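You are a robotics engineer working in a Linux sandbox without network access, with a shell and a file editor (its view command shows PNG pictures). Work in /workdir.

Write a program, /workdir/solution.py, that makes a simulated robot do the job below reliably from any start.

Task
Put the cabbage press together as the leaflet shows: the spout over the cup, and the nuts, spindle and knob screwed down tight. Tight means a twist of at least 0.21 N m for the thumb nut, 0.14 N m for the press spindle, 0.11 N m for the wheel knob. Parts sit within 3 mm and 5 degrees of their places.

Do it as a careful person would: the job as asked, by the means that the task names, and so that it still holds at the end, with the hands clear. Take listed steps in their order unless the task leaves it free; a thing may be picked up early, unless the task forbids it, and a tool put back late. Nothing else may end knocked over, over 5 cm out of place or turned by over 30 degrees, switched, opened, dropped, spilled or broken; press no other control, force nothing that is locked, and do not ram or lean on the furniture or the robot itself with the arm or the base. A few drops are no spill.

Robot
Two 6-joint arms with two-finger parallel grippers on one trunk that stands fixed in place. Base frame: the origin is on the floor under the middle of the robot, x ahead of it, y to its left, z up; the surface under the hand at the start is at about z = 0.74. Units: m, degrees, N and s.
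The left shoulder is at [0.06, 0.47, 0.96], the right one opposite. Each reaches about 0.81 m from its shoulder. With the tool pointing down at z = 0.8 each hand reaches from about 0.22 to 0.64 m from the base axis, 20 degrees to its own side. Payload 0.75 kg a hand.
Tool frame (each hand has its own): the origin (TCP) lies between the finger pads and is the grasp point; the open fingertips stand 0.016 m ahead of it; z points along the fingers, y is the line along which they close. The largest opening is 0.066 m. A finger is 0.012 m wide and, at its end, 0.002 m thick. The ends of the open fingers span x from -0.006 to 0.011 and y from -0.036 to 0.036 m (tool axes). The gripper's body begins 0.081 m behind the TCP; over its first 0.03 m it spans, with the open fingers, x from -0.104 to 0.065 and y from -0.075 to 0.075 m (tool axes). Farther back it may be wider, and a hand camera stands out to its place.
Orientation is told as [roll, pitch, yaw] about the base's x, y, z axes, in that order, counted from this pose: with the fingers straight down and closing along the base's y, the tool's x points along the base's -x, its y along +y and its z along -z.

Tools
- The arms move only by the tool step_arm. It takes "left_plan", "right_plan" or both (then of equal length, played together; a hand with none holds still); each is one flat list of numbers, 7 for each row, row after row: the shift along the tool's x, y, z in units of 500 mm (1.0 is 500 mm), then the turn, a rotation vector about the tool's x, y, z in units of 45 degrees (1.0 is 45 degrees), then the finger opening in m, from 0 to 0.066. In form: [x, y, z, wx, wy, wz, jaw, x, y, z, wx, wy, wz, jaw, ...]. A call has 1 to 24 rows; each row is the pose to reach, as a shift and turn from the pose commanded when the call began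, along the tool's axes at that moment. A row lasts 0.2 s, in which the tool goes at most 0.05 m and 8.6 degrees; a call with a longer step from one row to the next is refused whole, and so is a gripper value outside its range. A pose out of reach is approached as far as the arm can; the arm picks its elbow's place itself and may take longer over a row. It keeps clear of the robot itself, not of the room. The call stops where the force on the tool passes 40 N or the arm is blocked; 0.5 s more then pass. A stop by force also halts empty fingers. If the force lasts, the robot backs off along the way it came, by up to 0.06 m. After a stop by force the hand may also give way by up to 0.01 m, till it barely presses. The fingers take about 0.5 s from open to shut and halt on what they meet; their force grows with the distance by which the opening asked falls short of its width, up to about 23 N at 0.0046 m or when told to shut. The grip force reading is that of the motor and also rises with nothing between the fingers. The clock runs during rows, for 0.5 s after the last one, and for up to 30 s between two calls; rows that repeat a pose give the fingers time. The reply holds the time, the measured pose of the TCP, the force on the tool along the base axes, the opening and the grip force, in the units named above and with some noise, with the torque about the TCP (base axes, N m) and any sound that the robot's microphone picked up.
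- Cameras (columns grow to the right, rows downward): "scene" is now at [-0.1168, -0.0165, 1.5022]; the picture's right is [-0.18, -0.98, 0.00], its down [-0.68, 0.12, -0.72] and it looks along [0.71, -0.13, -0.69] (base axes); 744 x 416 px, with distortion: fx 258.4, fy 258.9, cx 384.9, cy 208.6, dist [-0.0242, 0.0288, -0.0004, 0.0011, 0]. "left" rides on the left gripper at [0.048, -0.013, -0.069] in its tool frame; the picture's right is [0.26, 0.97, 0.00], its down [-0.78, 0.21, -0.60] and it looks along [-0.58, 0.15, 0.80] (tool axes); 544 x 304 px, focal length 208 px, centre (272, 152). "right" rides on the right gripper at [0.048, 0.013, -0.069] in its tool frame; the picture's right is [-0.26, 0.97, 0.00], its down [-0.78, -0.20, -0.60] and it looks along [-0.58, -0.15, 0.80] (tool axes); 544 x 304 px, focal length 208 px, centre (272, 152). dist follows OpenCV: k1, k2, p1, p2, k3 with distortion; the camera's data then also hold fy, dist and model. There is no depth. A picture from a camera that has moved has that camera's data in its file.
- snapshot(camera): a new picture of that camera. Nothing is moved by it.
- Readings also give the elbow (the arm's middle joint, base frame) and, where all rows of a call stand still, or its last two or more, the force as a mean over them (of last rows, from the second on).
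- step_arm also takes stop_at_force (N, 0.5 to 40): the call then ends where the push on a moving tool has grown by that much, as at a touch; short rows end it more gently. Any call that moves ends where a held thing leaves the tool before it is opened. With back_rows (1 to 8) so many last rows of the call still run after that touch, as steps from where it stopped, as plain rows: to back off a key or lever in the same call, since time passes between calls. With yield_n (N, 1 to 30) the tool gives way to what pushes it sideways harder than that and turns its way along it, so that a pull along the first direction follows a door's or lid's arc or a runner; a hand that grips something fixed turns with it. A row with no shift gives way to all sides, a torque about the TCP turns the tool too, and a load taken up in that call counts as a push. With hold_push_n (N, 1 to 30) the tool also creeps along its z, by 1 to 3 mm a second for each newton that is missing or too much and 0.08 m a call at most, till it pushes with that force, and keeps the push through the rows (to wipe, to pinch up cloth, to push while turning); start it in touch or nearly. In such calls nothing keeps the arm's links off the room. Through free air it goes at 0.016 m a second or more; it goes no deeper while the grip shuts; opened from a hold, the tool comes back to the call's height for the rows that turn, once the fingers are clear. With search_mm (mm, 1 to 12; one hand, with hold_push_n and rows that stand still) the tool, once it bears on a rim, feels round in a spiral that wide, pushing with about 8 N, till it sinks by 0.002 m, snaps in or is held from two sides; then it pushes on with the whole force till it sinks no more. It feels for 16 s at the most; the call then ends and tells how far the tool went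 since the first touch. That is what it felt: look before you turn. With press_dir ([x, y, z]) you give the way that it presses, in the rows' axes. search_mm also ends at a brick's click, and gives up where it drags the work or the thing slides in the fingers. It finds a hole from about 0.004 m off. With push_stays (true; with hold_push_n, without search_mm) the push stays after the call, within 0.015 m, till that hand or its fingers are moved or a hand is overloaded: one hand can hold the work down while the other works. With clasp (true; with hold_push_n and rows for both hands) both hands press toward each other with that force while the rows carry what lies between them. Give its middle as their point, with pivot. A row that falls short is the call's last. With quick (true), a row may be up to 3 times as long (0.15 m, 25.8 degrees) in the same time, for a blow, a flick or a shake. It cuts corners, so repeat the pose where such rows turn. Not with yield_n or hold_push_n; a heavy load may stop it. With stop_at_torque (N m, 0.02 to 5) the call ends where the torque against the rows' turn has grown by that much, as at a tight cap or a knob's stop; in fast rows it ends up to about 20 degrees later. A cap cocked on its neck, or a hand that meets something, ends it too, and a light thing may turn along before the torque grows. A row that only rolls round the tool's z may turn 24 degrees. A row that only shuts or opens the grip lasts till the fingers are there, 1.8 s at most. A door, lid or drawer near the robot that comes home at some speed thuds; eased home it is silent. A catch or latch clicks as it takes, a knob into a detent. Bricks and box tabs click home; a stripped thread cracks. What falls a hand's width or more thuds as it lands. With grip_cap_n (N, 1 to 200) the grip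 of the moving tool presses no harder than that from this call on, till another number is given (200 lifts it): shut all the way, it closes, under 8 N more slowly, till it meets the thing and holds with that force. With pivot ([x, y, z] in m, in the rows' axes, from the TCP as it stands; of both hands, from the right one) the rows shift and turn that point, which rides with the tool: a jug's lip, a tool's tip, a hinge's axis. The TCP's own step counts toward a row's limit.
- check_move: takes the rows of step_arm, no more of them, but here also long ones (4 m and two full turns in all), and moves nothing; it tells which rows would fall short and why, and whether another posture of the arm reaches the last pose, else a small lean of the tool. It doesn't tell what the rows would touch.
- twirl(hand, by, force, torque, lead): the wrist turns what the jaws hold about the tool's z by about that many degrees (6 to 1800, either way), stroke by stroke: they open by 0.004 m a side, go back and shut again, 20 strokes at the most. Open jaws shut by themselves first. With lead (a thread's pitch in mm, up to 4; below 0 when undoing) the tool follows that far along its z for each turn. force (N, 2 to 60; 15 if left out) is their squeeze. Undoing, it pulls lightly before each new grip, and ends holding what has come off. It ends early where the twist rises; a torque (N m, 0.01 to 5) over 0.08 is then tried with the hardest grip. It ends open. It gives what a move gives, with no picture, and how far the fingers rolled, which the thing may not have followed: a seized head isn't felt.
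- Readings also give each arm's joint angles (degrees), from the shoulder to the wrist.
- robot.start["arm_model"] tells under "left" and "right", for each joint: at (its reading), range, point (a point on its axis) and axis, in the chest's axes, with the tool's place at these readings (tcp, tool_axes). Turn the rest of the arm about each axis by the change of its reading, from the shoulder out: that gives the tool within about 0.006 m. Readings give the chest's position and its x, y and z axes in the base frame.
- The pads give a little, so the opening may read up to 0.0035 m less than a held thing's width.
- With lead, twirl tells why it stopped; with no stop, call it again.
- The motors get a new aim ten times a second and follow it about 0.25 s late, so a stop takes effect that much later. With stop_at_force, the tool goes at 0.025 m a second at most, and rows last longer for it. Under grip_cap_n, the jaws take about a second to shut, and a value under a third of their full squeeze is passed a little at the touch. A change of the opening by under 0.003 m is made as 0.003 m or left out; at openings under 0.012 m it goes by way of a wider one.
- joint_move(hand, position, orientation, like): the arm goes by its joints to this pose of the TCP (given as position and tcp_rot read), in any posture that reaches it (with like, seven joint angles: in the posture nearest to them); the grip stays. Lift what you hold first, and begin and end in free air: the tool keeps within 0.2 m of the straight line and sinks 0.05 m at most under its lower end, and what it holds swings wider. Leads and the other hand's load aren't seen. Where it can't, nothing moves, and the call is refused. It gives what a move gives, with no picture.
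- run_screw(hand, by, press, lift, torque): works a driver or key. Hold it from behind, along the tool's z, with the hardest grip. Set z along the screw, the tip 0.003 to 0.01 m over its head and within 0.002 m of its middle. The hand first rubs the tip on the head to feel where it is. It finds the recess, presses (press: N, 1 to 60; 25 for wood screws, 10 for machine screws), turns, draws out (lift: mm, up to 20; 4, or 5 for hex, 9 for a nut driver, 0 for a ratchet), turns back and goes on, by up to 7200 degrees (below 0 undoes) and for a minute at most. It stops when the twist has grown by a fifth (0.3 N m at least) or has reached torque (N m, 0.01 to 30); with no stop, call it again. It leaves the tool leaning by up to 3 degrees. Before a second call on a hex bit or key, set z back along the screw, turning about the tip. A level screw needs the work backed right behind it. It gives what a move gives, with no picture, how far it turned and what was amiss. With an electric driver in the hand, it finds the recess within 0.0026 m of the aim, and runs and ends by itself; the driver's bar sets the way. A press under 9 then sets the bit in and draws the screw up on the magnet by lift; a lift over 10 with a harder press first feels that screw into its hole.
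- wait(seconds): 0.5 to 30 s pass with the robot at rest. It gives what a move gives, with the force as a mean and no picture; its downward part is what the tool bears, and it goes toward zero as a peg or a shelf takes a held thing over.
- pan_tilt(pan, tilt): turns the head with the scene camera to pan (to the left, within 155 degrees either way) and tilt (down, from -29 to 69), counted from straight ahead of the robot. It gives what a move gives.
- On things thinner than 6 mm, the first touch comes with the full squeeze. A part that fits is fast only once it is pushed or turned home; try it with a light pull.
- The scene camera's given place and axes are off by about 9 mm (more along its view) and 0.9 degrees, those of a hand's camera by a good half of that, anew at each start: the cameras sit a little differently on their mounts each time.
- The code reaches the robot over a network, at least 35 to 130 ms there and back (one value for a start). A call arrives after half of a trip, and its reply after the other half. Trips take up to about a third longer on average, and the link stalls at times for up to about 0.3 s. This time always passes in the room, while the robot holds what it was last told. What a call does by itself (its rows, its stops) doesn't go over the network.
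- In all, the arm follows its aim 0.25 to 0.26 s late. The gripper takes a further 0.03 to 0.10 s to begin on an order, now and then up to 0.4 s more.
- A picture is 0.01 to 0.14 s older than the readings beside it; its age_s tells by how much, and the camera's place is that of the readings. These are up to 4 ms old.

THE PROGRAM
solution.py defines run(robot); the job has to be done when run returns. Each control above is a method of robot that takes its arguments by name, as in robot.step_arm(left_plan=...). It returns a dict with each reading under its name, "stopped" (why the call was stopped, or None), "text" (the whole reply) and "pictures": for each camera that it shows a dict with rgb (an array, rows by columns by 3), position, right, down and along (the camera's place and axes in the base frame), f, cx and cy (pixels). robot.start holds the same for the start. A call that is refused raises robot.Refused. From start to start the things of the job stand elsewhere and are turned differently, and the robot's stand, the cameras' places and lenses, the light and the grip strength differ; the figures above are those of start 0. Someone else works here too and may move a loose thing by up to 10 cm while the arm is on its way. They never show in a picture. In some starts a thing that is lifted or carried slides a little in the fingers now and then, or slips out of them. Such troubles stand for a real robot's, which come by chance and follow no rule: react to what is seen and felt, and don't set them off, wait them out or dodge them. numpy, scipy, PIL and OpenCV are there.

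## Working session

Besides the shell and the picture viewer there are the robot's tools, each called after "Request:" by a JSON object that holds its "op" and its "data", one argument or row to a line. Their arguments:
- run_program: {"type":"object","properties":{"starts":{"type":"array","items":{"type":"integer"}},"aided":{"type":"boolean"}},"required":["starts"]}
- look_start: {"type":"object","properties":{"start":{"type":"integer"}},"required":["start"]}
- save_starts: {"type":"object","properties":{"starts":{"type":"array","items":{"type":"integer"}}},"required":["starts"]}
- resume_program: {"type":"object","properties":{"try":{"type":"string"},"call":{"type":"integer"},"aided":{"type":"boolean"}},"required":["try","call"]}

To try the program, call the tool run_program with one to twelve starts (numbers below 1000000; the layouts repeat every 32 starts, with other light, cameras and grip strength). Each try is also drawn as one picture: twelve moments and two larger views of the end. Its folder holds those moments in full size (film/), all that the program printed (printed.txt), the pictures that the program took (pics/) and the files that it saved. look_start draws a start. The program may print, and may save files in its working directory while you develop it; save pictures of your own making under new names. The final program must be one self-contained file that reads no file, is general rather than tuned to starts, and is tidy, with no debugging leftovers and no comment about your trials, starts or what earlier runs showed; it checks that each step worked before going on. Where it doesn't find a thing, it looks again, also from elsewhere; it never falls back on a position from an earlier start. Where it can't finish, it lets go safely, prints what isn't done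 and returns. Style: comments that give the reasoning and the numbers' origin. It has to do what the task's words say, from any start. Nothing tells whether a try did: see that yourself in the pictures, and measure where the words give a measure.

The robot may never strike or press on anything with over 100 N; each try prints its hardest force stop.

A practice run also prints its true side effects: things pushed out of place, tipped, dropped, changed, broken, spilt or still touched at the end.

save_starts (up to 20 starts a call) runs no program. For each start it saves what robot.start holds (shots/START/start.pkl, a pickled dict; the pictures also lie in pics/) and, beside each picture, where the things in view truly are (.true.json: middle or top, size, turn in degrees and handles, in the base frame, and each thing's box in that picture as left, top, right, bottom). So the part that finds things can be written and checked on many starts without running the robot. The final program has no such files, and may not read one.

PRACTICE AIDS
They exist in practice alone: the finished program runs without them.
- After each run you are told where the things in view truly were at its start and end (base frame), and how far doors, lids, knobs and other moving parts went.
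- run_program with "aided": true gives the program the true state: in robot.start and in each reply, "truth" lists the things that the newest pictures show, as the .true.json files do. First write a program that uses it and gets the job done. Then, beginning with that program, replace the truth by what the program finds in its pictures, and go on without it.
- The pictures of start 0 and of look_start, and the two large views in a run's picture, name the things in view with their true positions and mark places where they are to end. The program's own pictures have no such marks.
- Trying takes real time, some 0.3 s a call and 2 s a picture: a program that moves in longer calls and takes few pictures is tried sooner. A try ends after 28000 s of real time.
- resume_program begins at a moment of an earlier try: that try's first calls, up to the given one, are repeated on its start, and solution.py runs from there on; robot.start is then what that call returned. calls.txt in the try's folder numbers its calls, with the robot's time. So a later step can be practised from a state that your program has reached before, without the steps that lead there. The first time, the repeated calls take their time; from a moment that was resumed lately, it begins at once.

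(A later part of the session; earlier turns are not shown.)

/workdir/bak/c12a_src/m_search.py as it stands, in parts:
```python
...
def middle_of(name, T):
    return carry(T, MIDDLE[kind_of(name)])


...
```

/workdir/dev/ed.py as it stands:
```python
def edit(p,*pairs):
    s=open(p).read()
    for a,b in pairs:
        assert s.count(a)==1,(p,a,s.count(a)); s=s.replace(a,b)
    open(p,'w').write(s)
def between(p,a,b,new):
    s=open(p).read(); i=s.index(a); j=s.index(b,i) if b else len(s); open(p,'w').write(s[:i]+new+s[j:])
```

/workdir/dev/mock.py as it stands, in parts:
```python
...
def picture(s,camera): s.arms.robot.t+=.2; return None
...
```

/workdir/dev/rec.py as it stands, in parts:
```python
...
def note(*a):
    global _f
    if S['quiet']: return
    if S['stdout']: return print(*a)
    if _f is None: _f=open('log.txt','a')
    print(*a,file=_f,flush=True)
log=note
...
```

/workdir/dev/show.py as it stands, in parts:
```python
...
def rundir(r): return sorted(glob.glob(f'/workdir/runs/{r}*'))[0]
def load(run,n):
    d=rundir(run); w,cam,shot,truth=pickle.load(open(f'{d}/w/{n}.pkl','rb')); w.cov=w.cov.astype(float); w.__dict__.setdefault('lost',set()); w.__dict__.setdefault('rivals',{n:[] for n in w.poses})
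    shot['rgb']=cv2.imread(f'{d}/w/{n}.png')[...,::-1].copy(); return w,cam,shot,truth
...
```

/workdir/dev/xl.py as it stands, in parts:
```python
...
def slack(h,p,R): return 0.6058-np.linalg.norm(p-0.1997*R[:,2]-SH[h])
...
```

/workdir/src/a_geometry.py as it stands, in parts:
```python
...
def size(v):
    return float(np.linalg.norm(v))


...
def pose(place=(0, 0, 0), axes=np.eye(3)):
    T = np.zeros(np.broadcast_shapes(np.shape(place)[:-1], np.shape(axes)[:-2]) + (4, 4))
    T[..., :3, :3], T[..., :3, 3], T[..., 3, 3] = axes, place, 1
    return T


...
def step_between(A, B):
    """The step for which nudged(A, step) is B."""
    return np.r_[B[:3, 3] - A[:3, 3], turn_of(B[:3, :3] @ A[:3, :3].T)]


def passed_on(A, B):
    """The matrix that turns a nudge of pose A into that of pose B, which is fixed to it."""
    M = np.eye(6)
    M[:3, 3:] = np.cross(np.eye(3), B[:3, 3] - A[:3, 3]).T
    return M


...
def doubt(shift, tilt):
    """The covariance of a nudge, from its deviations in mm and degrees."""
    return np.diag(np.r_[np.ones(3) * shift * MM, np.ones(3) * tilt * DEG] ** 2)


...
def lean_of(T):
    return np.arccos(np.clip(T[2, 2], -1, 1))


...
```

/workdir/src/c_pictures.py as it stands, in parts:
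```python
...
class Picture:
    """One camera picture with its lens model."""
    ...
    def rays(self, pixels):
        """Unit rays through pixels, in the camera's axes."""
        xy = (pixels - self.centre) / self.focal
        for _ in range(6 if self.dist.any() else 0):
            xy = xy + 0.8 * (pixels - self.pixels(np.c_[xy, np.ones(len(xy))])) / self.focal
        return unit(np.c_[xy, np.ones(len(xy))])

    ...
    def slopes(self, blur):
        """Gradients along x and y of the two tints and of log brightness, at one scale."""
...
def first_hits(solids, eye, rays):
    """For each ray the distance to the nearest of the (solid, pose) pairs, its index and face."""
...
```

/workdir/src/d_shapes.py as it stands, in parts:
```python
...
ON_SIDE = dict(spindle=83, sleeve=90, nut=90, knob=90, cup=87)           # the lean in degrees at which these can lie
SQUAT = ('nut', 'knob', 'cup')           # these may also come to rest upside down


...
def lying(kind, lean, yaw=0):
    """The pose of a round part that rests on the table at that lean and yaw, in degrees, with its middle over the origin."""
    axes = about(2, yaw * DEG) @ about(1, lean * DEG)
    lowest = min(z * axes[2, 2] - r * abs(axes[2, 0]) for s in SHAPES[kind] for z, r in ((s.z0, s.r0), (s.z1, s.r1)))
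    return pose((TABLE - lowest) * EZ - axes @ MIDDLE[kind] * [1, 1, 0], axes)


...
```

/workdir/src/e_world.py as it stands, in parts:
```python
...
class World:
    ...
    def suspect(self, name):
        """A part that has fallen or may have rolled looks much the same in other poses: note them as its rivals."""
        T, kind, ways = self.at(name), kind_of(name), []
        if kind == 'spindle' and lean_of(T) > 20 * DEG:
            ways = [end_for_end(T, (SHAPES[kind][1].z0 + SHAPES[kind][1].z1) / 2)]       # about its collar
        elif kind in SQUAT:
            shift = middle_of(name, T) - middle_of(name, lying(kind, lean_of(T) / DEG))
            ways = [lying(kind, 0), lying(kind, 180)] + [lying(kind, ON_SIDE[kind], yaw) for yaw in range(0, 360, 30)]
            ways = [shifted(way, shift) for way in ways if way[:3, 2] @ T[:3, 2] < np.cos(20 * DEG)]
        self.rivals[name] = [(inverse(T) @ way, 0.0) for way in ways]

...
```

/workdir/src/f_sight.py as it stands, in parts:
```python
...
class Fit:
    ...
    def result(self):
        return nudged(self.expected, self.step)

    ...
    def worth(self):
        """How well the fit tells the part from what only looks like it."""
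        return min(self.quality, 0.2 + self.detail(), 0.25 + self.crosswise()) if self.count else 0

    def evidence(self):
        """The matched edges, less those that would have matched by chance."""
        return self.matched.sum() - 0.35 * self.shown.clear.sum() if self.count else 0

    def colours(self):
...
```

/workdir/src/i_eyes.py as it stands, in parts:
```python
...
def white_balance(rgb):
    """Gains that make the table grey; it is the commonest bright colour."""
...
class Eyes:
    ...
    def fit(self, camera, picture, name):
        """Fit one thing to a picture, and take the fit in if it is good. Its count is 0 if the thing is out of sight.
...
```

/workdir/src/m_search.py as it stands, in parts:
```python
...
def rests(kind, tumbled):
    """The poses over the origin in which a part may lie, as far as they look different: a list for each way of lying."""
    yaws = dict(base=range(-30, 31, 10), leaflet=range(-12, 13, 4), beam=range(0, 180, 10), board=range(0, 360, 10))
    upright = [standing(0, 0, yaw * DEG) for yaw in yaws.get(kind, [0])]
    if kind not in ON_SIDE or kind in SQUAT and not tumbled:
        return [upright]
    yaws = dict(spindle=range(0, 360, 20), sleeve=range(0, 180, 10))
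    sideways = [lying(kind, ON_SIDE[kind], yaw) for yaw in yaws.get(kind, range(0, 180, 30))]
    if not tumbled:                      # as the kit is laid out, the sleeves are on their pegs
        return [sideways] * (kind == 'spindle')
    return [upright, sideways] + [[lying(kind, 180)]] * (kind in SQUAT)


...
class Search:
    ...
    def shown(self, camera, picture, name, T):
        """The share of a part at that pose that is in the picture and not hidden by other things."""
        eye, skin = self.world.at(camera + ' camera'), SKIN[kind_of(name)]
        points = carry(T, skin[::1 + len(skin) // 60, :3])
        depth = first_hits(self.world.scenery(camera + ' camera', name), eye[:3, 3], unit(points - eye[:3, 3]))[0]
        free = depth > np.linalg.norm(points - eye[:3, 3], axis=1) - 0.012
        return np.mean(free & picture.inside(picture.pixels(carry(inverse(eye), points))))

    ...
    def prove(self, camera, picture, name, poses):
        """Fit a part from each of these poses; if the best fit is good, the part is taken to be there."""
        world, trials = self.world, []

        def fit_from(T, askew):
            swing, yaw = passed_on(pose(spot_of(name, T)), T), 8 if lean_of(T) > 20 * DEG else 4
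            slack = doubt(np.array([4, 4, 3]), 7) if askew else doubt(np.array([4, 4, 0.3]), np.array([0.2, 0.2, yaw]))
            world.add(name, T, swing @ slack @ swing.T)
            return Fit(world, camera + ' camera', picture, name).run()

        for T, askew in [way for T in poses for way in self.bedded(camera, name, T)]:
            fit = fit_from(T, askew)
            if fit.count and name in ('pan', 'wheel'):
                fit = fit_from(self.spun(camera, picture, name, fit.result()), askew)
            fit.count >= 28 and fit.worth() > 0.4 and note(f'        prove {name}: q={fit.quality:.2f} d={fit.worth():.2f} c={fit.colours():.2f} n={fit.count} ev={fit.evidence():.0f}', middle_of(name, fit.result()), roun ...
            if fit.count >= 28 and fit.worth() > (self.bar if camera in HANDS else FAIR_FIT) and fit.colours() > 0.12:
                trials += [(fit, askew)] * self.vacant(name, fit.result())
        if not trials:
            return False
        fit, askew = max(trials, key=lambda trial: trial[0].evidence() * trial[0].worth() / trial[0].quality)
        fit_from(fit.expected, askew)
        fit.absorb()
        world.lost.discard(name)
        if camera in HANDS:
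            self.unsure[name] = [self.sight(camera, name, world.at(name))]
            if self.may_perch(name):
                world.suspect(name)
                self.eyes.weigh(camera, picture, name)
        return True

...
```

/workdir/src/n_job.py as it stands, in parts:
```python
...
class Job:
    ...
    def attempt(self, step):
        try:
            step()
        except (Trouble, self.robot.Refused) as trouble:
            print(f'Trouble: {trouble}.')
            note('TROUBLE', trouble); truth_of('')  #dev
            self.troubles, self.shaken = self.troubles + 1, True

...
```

View /workdir/v/a.png

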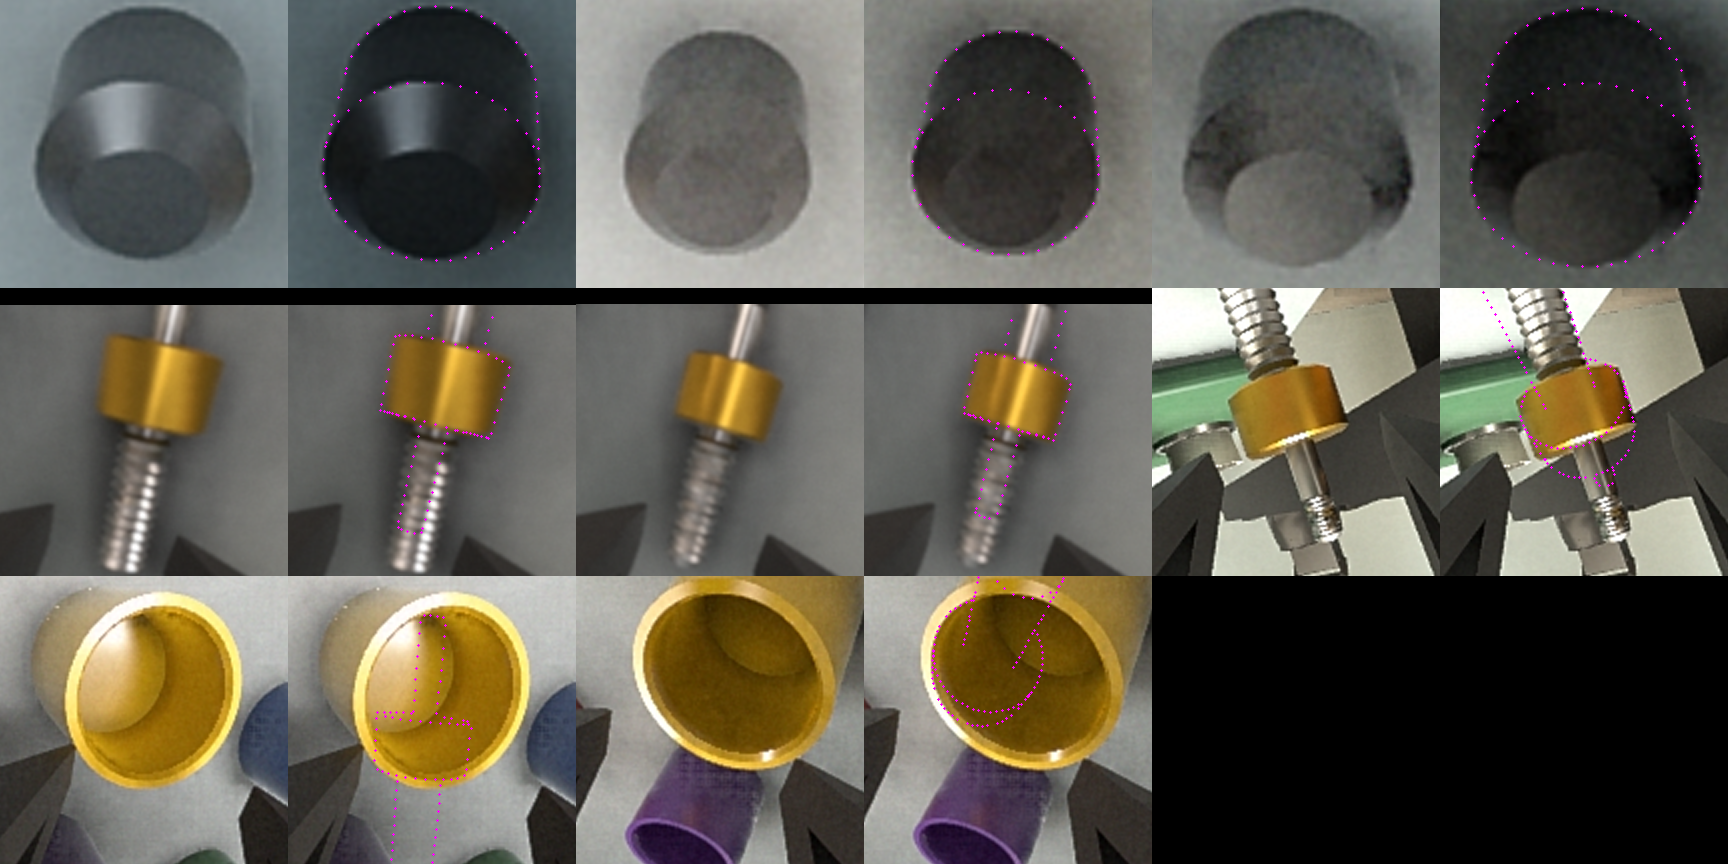

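```bash
cd /workdir/dev; export OMP_NUM_THREADS=1 OPENBLAS_NUM_THREADS=1; cat > /tmp/d4.py <<'EOF'
import sys,types,re; sys.path[:0]=['/workdir/dev','/workdir/src']
from show import *
from m_search import *
S['quiet']=True
def filled(fit):
    T=fit.result(); pic=fit.picture; own=[(s,T@P) for s,P in fit.shape]; at=fit.shown.at
    px=np.stack(np.meshgrid(*[np.arange(a,b,1.5) for a,b in zip(at.min(0),at.max(0))]),-1).reshape(-1,2)
    which=first_hits(own+fit.others,fit.camera[:3,3],pic.rays(px)@fit.camera[:3,:3].T)[1]
    px=px[np.isin(which,[k for k,(s,_) in enumerate(own) if s.stuff=='steel'])]
    g=pic.slopes(1); u=np.rint(px).astype(int); g=g[u[:,1],u[:,0]]; b=np.hypot(g[:,2],g[:,5])
    return [float((np.tanh(b/g0)-c).sum()/4) for g0,c in ((.15,.5),(.15,.6),(.25,.45))]
for s in sys.argv[1:]:
    run=f'057_start{s}'; L=open(rundir(run)+'/log.txt').read().split('\n'); name='spindle'
    ns=[]
    for k,x in enumerate(L):
        if p:=re.match(r' +#(\d+) picture (left|right)',x): n=int(p[1])
        if 'fit spindle: ok' in x and n not in ns: ns.append(n)
    o=[]
    for n in ns:
        w,cam,shot,truth=load(run,n)
        if w.parents.get(name,1) or lean_of(w.at(name))<1 or cam=='scene': continue
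        t=[t for t in truth or [] if 'spindle' in t['name']]
        if not t or size(np.array(t[0]['centre'])-middle_of(name,w.at(name)))>.025: continue
        pic=Picture(shot,white_balance(shot['rgb'])); T=w.at(name); w.suspect(name); fits=[]
        for way in (T,T@w.rivals[name][0][0]):
            swing=passed_on(pose(middle_of(name,way)),way); slack=doubt(np.array([2.5,2.5,1]),5)
            fits.append(Fit(w,cam+' camera',pic,name,Guess(swing@slack@swing.T,step_between(T,way))).run())
        if not all(f.count for f in fits): continue
        e=[size((np.array(t[0]['centre'])-middle_of(name,f.result()))[:2])*1000 for f in fits]
        o.append(f"{n}:d{size((T-w.at(cam+' camera'))[:3,3])*100:.0f} e{e[0]:.0f}/{e[1]:.0f} ev{fits[0].evidence()-fits[1].evidence():.0f} r{(np.array(filled(fits[0]))-filled(fits[1])).round().astype(int).tolist()}")
    print(s,' | '.join(o),flush=True)
EOF
(python3 /tmp/d4.py 172 173 174 175 176 177 > /tmp/r1.txt 2>&1 &); python3 /tmp/d4.py 178 179 180 181 182 183; sleep 3; cat /tmp/r1.txt
```

```text
178 1185:d26 e3/14 ev16 r[7, 7, 6] | 1188:d16 e4/14 ev24 r[30, 38, 36] | 1190:d14 e3/15 ev29 r[52, 64, 56] | 1192:d13 e3/15 ev51 r[75, 95, 80] | 1203:d16 e3/15 ev37 r[38, 46, 37] | 1206:d17 e4/15 ev12 r[24, 38, 32] | 1208:d15 e4/14 ev19 r[34, 59, 53] | 1210:d14 e4/13 ev35 r[-1, 24, 22]
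179 79:d28 e11/24 ev20 r[0, 3, 4] | 271:d26 e3/17 ev13 r[8, 9, 9] | 304:d33 e4/14 ev3 r[-2, -1, -1] | 308:d15 e6/10 ev9 r[-12, 1, -1]
180 91:d37 e3/19 ev4 r[8, 4, 4] | 95:d92 e1/18 ev-1 r[-1, -1, -1] | 97:d84 e1/18 ev3 r[-1, -1, -1] | 110:d27 e4/16 ev11 r[12, 9, 10] | 112:d25 e4/16 ev19 r[8, 8, 6] | 119:d35 e6/14 ev17 r[2, 4, 5] | 221:d12 e5/15 ev13 r[36, 25, 25] | 224:d10 e5/15 ev22 r[51, 34, 34] | 227:d8 e3/15 ev40 r[56, 34, 32] | 239:d12 e2/21 ev31 r[15, 5, -1] | 341:d36 e2/19 ev7 r[7, 5, 5] | 361:d25 e2/21 ev15 r[13, 10, 8] | 370:d30 e2/20 ev13 r[4, 8, 6] | 420:d26 e1/19 ev15 r[15, 14, 13] | 428:d25 e1/20 ev16 r[16, 13, 13] | 431:d38 e1/21 ev10 r[15, 12, 12] | 433:d26 e2/20 ev16 r[10, 10, 10] | 441:d31 e2/19 ev7 r[9, 9, 9] | 443:d43 e1/18 ev5 r[0, 3, 2] | 445:d27 e2/19 ev16 r[16, 19, 19] | 459:d40 e1/17 ev2 r[-5, -3, -3] | 485:d37 e1/18 ev5 r[4, 4, 4] | 507:d27 e1/18 ev12 r[17, 16, 15] | 511:d33 e2/19 ev9 r[5, 5, 6] | 513:d28 e2/19 ev14 r[16, 16, 18] | 520:d37 e2/18 ev1 r[6, 5, 6] | 525:d69 e1/18 ev6 r[1, 1, 1] | 532:d41 e1/18 ev3 r[-2, -1, 0] | 562:d25 e2/22 ev18 r[12, 10, 10] | 570:d29 e2/20 ev9 r[15, 14, 14] | 602:d25 e1/22 ev17 r[12, 13, 12] | 611:d30 e1/19 ev11 r[6, 9, 7]
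181 56:d26 e3/18 ev15 r[9, 11, 9] | 64:d28 e2/18 ev8 r[9, 11, 9] | 524:d16 e2/19 ev18 r[40, 53, 47] | 526:d15 e1/19 ev16 r[56, 75, 66] | 528:d13 e2/19 ev15 r[85, 113, 94] | 543:d25 e3/19 ev21 r[11, 9, 8] | 545:d14 e2/20 ev32 r[54, 50, 46] | 548:d12 e3/21 ev28 r[68, 64, 58] | 550:d10 e2/21 ev41 r[94, 85, 81] | 692:d16 e10/6 ev-13 r[-41, -24, -30] | 695:d15 e10/8 ev-16 r[-59, -31, -40] | 697:d14 e11/7 ev-4 r[-57, -31, -41] | 735:d26 e7/11 ev18 r[11, 10, 10] | 738:d17 e6/11 ev21 r[13, 27, 25] | 740:d15 e6/10 ev28 r[16, 35, 32] | 742:d14 e6/10 ev31 r[10, 38, 37]
182 57:d42 e2/20 ev5 r[1, 1, 0] | 61:d44 e5/19 ev7 r[2, 2, 2] | 68:d31 e7/20 ev-2 r[-1, -1, -1] | 72:d45 e3/21 ev6 r[1, 1, 1] | 75:d50 e3/20 ev2 r[1, 1, 1] | 77:d30 e5/20 ev4 r[-5, -3, -4] | 547:d11 e6/20 ev24 r[11, 3, 4] | 550:d10 e6/22 ev8 r[27, 19, 22] | 552:d8 e6/22 ev16 r[31, 23, 28] | 568:d11 e4/23 ev-4 r[30, 23, 21] | 575:d13 e2/20 ev-11 r[41, 33, 37] | 577:d11 e4/21 ev-15 r[53, 42, 47] | 579:d10 e3/21 ev-1 r[67, 50, 55] | 594:d24 e6/23 ev-1 r[14, 13, 14] | 596:d13 e4/22 ev-4 r[33, 26, 24] | 599:d11 e4/22 ev-2 r[42, 27, 23] | 603:d10 e4/22 ev1 r[77, 56, 58] | 614:d13 e5/18 ev1 r[29, 22, 23] | 616:d16 e5/16 ev20 r[41, 55, 42] | 618:d14 e5/17 ev19 r[57, 78, 60] | 620:d13 e5/17 ev18 r[105, 139, 111]
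183 72:d31 e5/24 ev10 r[4, 3, 5] | 79:d44 e5/22 ev12 r[0, 1, 1] | 315:d19 e4/21 ev15 r[6, 7, 6] | 324:d30 e3/21 ev5 r[8, 6, 7] | 326:d32 e2/21 ev9 r[5, 5, 5]
172 50:d30 e6/23 ev8 r[6, 5, 5] | 52:d41 e6/24 ev8 r[1, 1, 1] | 56:d44 e7/23 ev2 r[2, 2, 2] | 62:d25 e7/22 ev15 r[12, 11, 10] | 70:d45 e6/22 ev4 r[1, 1, 1] | 72:d33 e7/21 ev7 r[9, 9, 9] | 123:d31 e5/20 ev5 r[8, 8, 7] | 137:d30 e5/20 ev2 r[7, 7, 7] | 147:d32 e7/21 ev14 r[16, 16, 14] | 149:d26 e8/20 ev12 r[15, 15, 14] | 591:d9 e8/20 ev50 r[33, 24, 20] | 594:d7 e8/19 ev56 r[46, 31, 33] | 596:d5 e8/20 ev67 r[31, 16, 17] | 608:d9 e5/22 ev38 r[72, 53, 61] | 612:d16 e4/20 ev24 r[42, 61, 51] | 614:d15 e4/20 ev30 r[43, 70, 60] | 616:d13 e4/19 ev25 r[42, 81, 69]
173 63:d74 e15/9 ev6 r[-1, 0, 0] | 67:d34 e15/10 ev13 r[9, 8, 9] | 69:d27 e12/12 ev10 r[24, 20, 18] | 507:d14 e6/13 ev42 r[52, 49, 47] | 509:d12 e7/12 ev45 r[66, 63, 57] | 512:d10 e7/14 ev36 r[125, 123, 113]
174 797:d25 e4/21 ev11 r[9, 8, 7] | 800:d15 e1/17 ev16 r[43, 55, 50] | 802:d14 e0/17 ev36 r[56, 70, 63] | 805:d12 e0/17 ev32 r[98, 123, 104] | 817:d16 e4/15 ev23 r[41, 50, 42] | 821:d13 e4/15 ev25 r[50, 46, 40] | 823:d11 e4/16 ev35 r[67, 61, 51] | 825:d9 e2/18 ev25 r[100, 91, 72]
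175 79:d29 e3/20 ev-0 r[2, 1, 2] | 109:d57 e1/19 ev-2 r[-2, -2, -2] | 127:d52 e2/19 ev-3 r[1, 0, 0] | 145:d25 e3/19 ev1 r[8, 6, 7] | 159:d33 e2/19 ev6 r[19, 14, 15] | 629:d15 e4/18 ev23 r[41, 46, 41] | 631:d13 e4/17 ev19 r[61, 70, 63] | 636:d12 e4/17 ev33 r[33, 45, 37] | 650:d15 e7/10 ev29 r[27, 31, 24] | 652:d16 e7/11 ev13 r[24, 39, 31] | 655:d14 e7/10 ev14 r[29, 52, 44] | 659:d13 e6/11 ev26 r[92, 136, 112]
176 60:d26 e12/7 ev16 r[3, 3, 2] | 83:d27 e10/9 ev7 r[0, 3, 2] | 91:d26 e11/10 ev17 r[9, 8, 9] | 93:d59 e11/9 ev1 r[-2, -2, -2] | 98:d12 e9/11 ev32 r[29, 22, 16] | 101:d10 e11/11 ev46 r[43, 30, 25] | 104:d8 e10/9 ev43 r[53, 32, 23] | 116:d12 e11/20 ev36 r[43, 35, 31]
177 51:d39 e7/11 ev3 r[2, 2, 2] | 53:d54 e6/10 ev4 r[1, 2, 2] | 67:d36 e8/11 ev1 r[0, 2, 2] | 70:d34 e6/12 ev3 r[2, 4, 4] | 73:d70 e5/13 ev5 r[1, 1, 1] | 77:d59 e9/11 ev2 r[1, 1, 1] | 216:d65 e7/12 ev2 r[0, 0, 0] | 610:d55 e6/14 ev5 r[1, 1, 1] | 640:d51 e8/14 ev3 r[0, 1, 1] | 651:d39 e7/13 ev5 r[-2, 0, -1] | 653:d40 e6/13 ev-2 r[1, 1, 1] | 661:d35 e7/13 ev9 r[2, 3, 3] | 673:d47 e8/13 ev1 r[-2, 0, 0] | 681:d49 e7/12 ev6 r[-1, 0, 0] | 692:d32 e7/13 ev3 r[1, 4, 2] | 694:d39 e7/14 ev6 r[0, 1, 0] | 722:d35 e6/12 ev7 r[3, 3, 3] | 725:d33 e5/13 ev7 r[2, 3, 2] | 734:d60 e6/14 ev8 r[3, 3, 3] | 740:d35 e6/13 ev2 r[4, 3, 2] | 742:d41 e5/13 ev4 r[3, 3, 3] | 750:d37 e7/12 ev3 r[3, 4, 4] | 752:d28 e7/12 ev12 r[6, 4, 3] | 764:d54 e7/13 ev4 r[-2, -1, -1] | 773:d36 e7/12 ev4 r[-2, 2, 1] | 775:d40 e5/13 ev5 r[3, 3, 3] | 781:d86 e7/12 ev6 r[1, 1, 1] | 784:d29 e8/11 ev6 r[-2, 2, 1] | 786:d32 e7/13 ev11 r[0, 2, 1] | 813:d34 e6/13 ev9 r[5, 6, 5] | 816:d34 e6/13 ev5 r[1, 2, 1] | 825:d60 e7/13 ev5 r[2, 2, 2] | 831:d35 e6/13 ev-5 r[1, 0, -1] | 833:d40 e6/13 ev12 r[2, 2, 2] | 842:d36 e7/13 ev1 r[2, 3, 2] | 844:d39 e6/14 ev3 r[-1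, 0, 0] | 849:d61 e6/13 ev6 r[8, 8, 8] | 859:d60 e7/12 ev6 r[1, 1, 1] | 873:d36 e7/13 ev11 r[7, 9, 6] | 883:d35 e7/12 ev6 r[-2, 1, 0] | 885:d39 e7/13 ev4 r[0, 1, 1] | 912:d31 e7/12 ev7 r[8, 11, 9] | 918:d50 e6/12 ev3 r[1, 1, 1] | 928:d39 e7/12 ev5 r[-2, -1, 0] | 930:d40 e7/12 ev-2 r[-1, -1, -2] | 937:d86 e7/12 ev1 r[1, 1, 2] | 940:d29 e8/12 ev9 r[-2, 2, 1] | 942:d32 e8/12 ev7 r[-2, 1, 0] | 944:d65 e6/14 ev3 r[1, 1, 1] | 946:d28 e7/12 ev7 r[7, 7, 5] | 961:d62 e7/13 ev-0 r[1, 1, 1] | 970:d41 e7/11 ev5 r[2, 2, 2] | 980:d29 e8/11 ev7 r[-1, 3, 1] | 982:d39 e8/13 ev5 r[-1, 1, 0]
```

```bash
cd /workdir/src; export OMP_NUM_THREADS=1 OPENBLAS_NUM_THREADS=1; python3 - <<'EOF'
import sys; sys.path.insert(0,'/workdir/dev')
from ed import *
edit('/workdir/src/f_sight.py',("""        return self.matched.sum() - 0.35 * self.shown.clear.sum() if self.count else 0
""","""        if not self.count:
            return 0
        return self.matched.sum() - 0.35 * self.shown.clear.sum() + (self.glitter() if self.name == 'spindle' else 0)

    def glitter(self):
        \"\"\"The same for the area of thin steel shanks, which are full of edges where the table is plain.\"\"\"
        own, at = [(solid, self.result() @ P) for solid, P in self.shape], self.shown.at
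        pixels = np.stack(np.meshgrid(*[np.arange(a, b, 1.5) for a, b in zip(at.min(0), at.max(0) + 0.1)]), -1).reshape(-1, 2)
        which = first_hits(own + self.others, self.camera[:3, 3], self.picture.rays(pixels) @ self.camera[:3, :3].T)[1]
        x, y = np.rint(pixels[np.isin(which, [k for k, (solid, _) in enumerate(own) if solid.stuff == 'steel'])]).astype(int).T
        return (np.tanh(np.linalg.norm(self.picture.slopes(1)[y, x][:, 2::3], axis=1) / 0.15) - 0.6).sum() / 4
"""))
edit('/workdir/src/d_shapes.py',("""SQUAT = ('nut', 'knob', 'cup')           # these may also come to rest upside down
""","""SQUAT = dict(nut=(0, 180), knob=(0,), cup=(0, 180))                      # and those at which these can stand, as far as pictures tell
"""))
edit('/workdir/src/e_world.py',("ways = [lying(kind, 0), lying(kind, 180)] + [lying","ways = [lying(kind, lean) for lean in SQUAT[kind]] + [lying"))
edit('/workdir/src/m_search.py',("    return [upright, sideways] + [[lying(kind, 180)]] * (kind in SQUAT)","    return [sideways] + [[lying(kind, lean)] for lean in SQUAT.get(kind, [0])]"),
("key=lambda trial: trial[0].evidence() * trial[0].worth() / trial[0].quality)","key=lambda trial: trial[0].evidence() - 30 * (trial[0].quality - trial[0].worth()))"))
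EOF
cd ../dev; grep -n "picture" ../runs/057_start174/log.txt | sed -n 1,60p | awk '{printf "%s%s ", $2,substr($4,1,1)}'; echo;  python3 - <<'EOF'
import sys; sys.path[:0]=['/workdir/dev','/workdir/src']
from show import *
for run,key in (('057_start174','spindle'),('057_start178','spindle'),('057_start176','cup')):
    o=[]
    for f in sorted(glob.glob(rundir(run)+'/w/*.pkl'),key=lambda f:int(f.split('/')[-1][:-4]))[:70]:
        w,cam,shot,truth=pickle.load(open(f,'rb')); t=[t for t in truth or [] if key in t['name'] and t['centre'][1]<.45]
        if t and 'box' in t[0]: o.append(f"{f.split('/')[-1][:-4]}{cam[0]}:{size(np.array(t[0]['centre'])-shot['position'])*100:.0f}"); c=t[0]
    print(run,c['centre'],c['tilt'],' '.join(o))
EOF
```

```text
#8s #11l #13l #15l #16l #18l #20l #22l #24l #27r #29r #31r #32r #34r #36r #38r #40r #42r #44l #46l #48r #50r #52l #54r #57r #59l #61l #63l #66r #68r #70r #72l #74l #76l #79r #82l #84l #87r #89l #92l #94l #96l #99l #101l #103r #106r #111l #113r #115r #117l #119l #121r #124r #127r #130l #133r #135r #137r #139l #141l Traceback (most recent call last):
  File "<stdin>", line 8, in <module>
NameError: name 'c' is not defined
```

```bash
cd /workdir; cat > solution.py <<'EOF'
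import sys; sys.path[:0]=['/workdir/dev','/workdir/src']
from rec import *
from n_job import *
def run(robot):
    j=Job(robot); j.attempt(j.survey); note('END t=%s'%S['t'])
EOF
```

```text
(no output)
```

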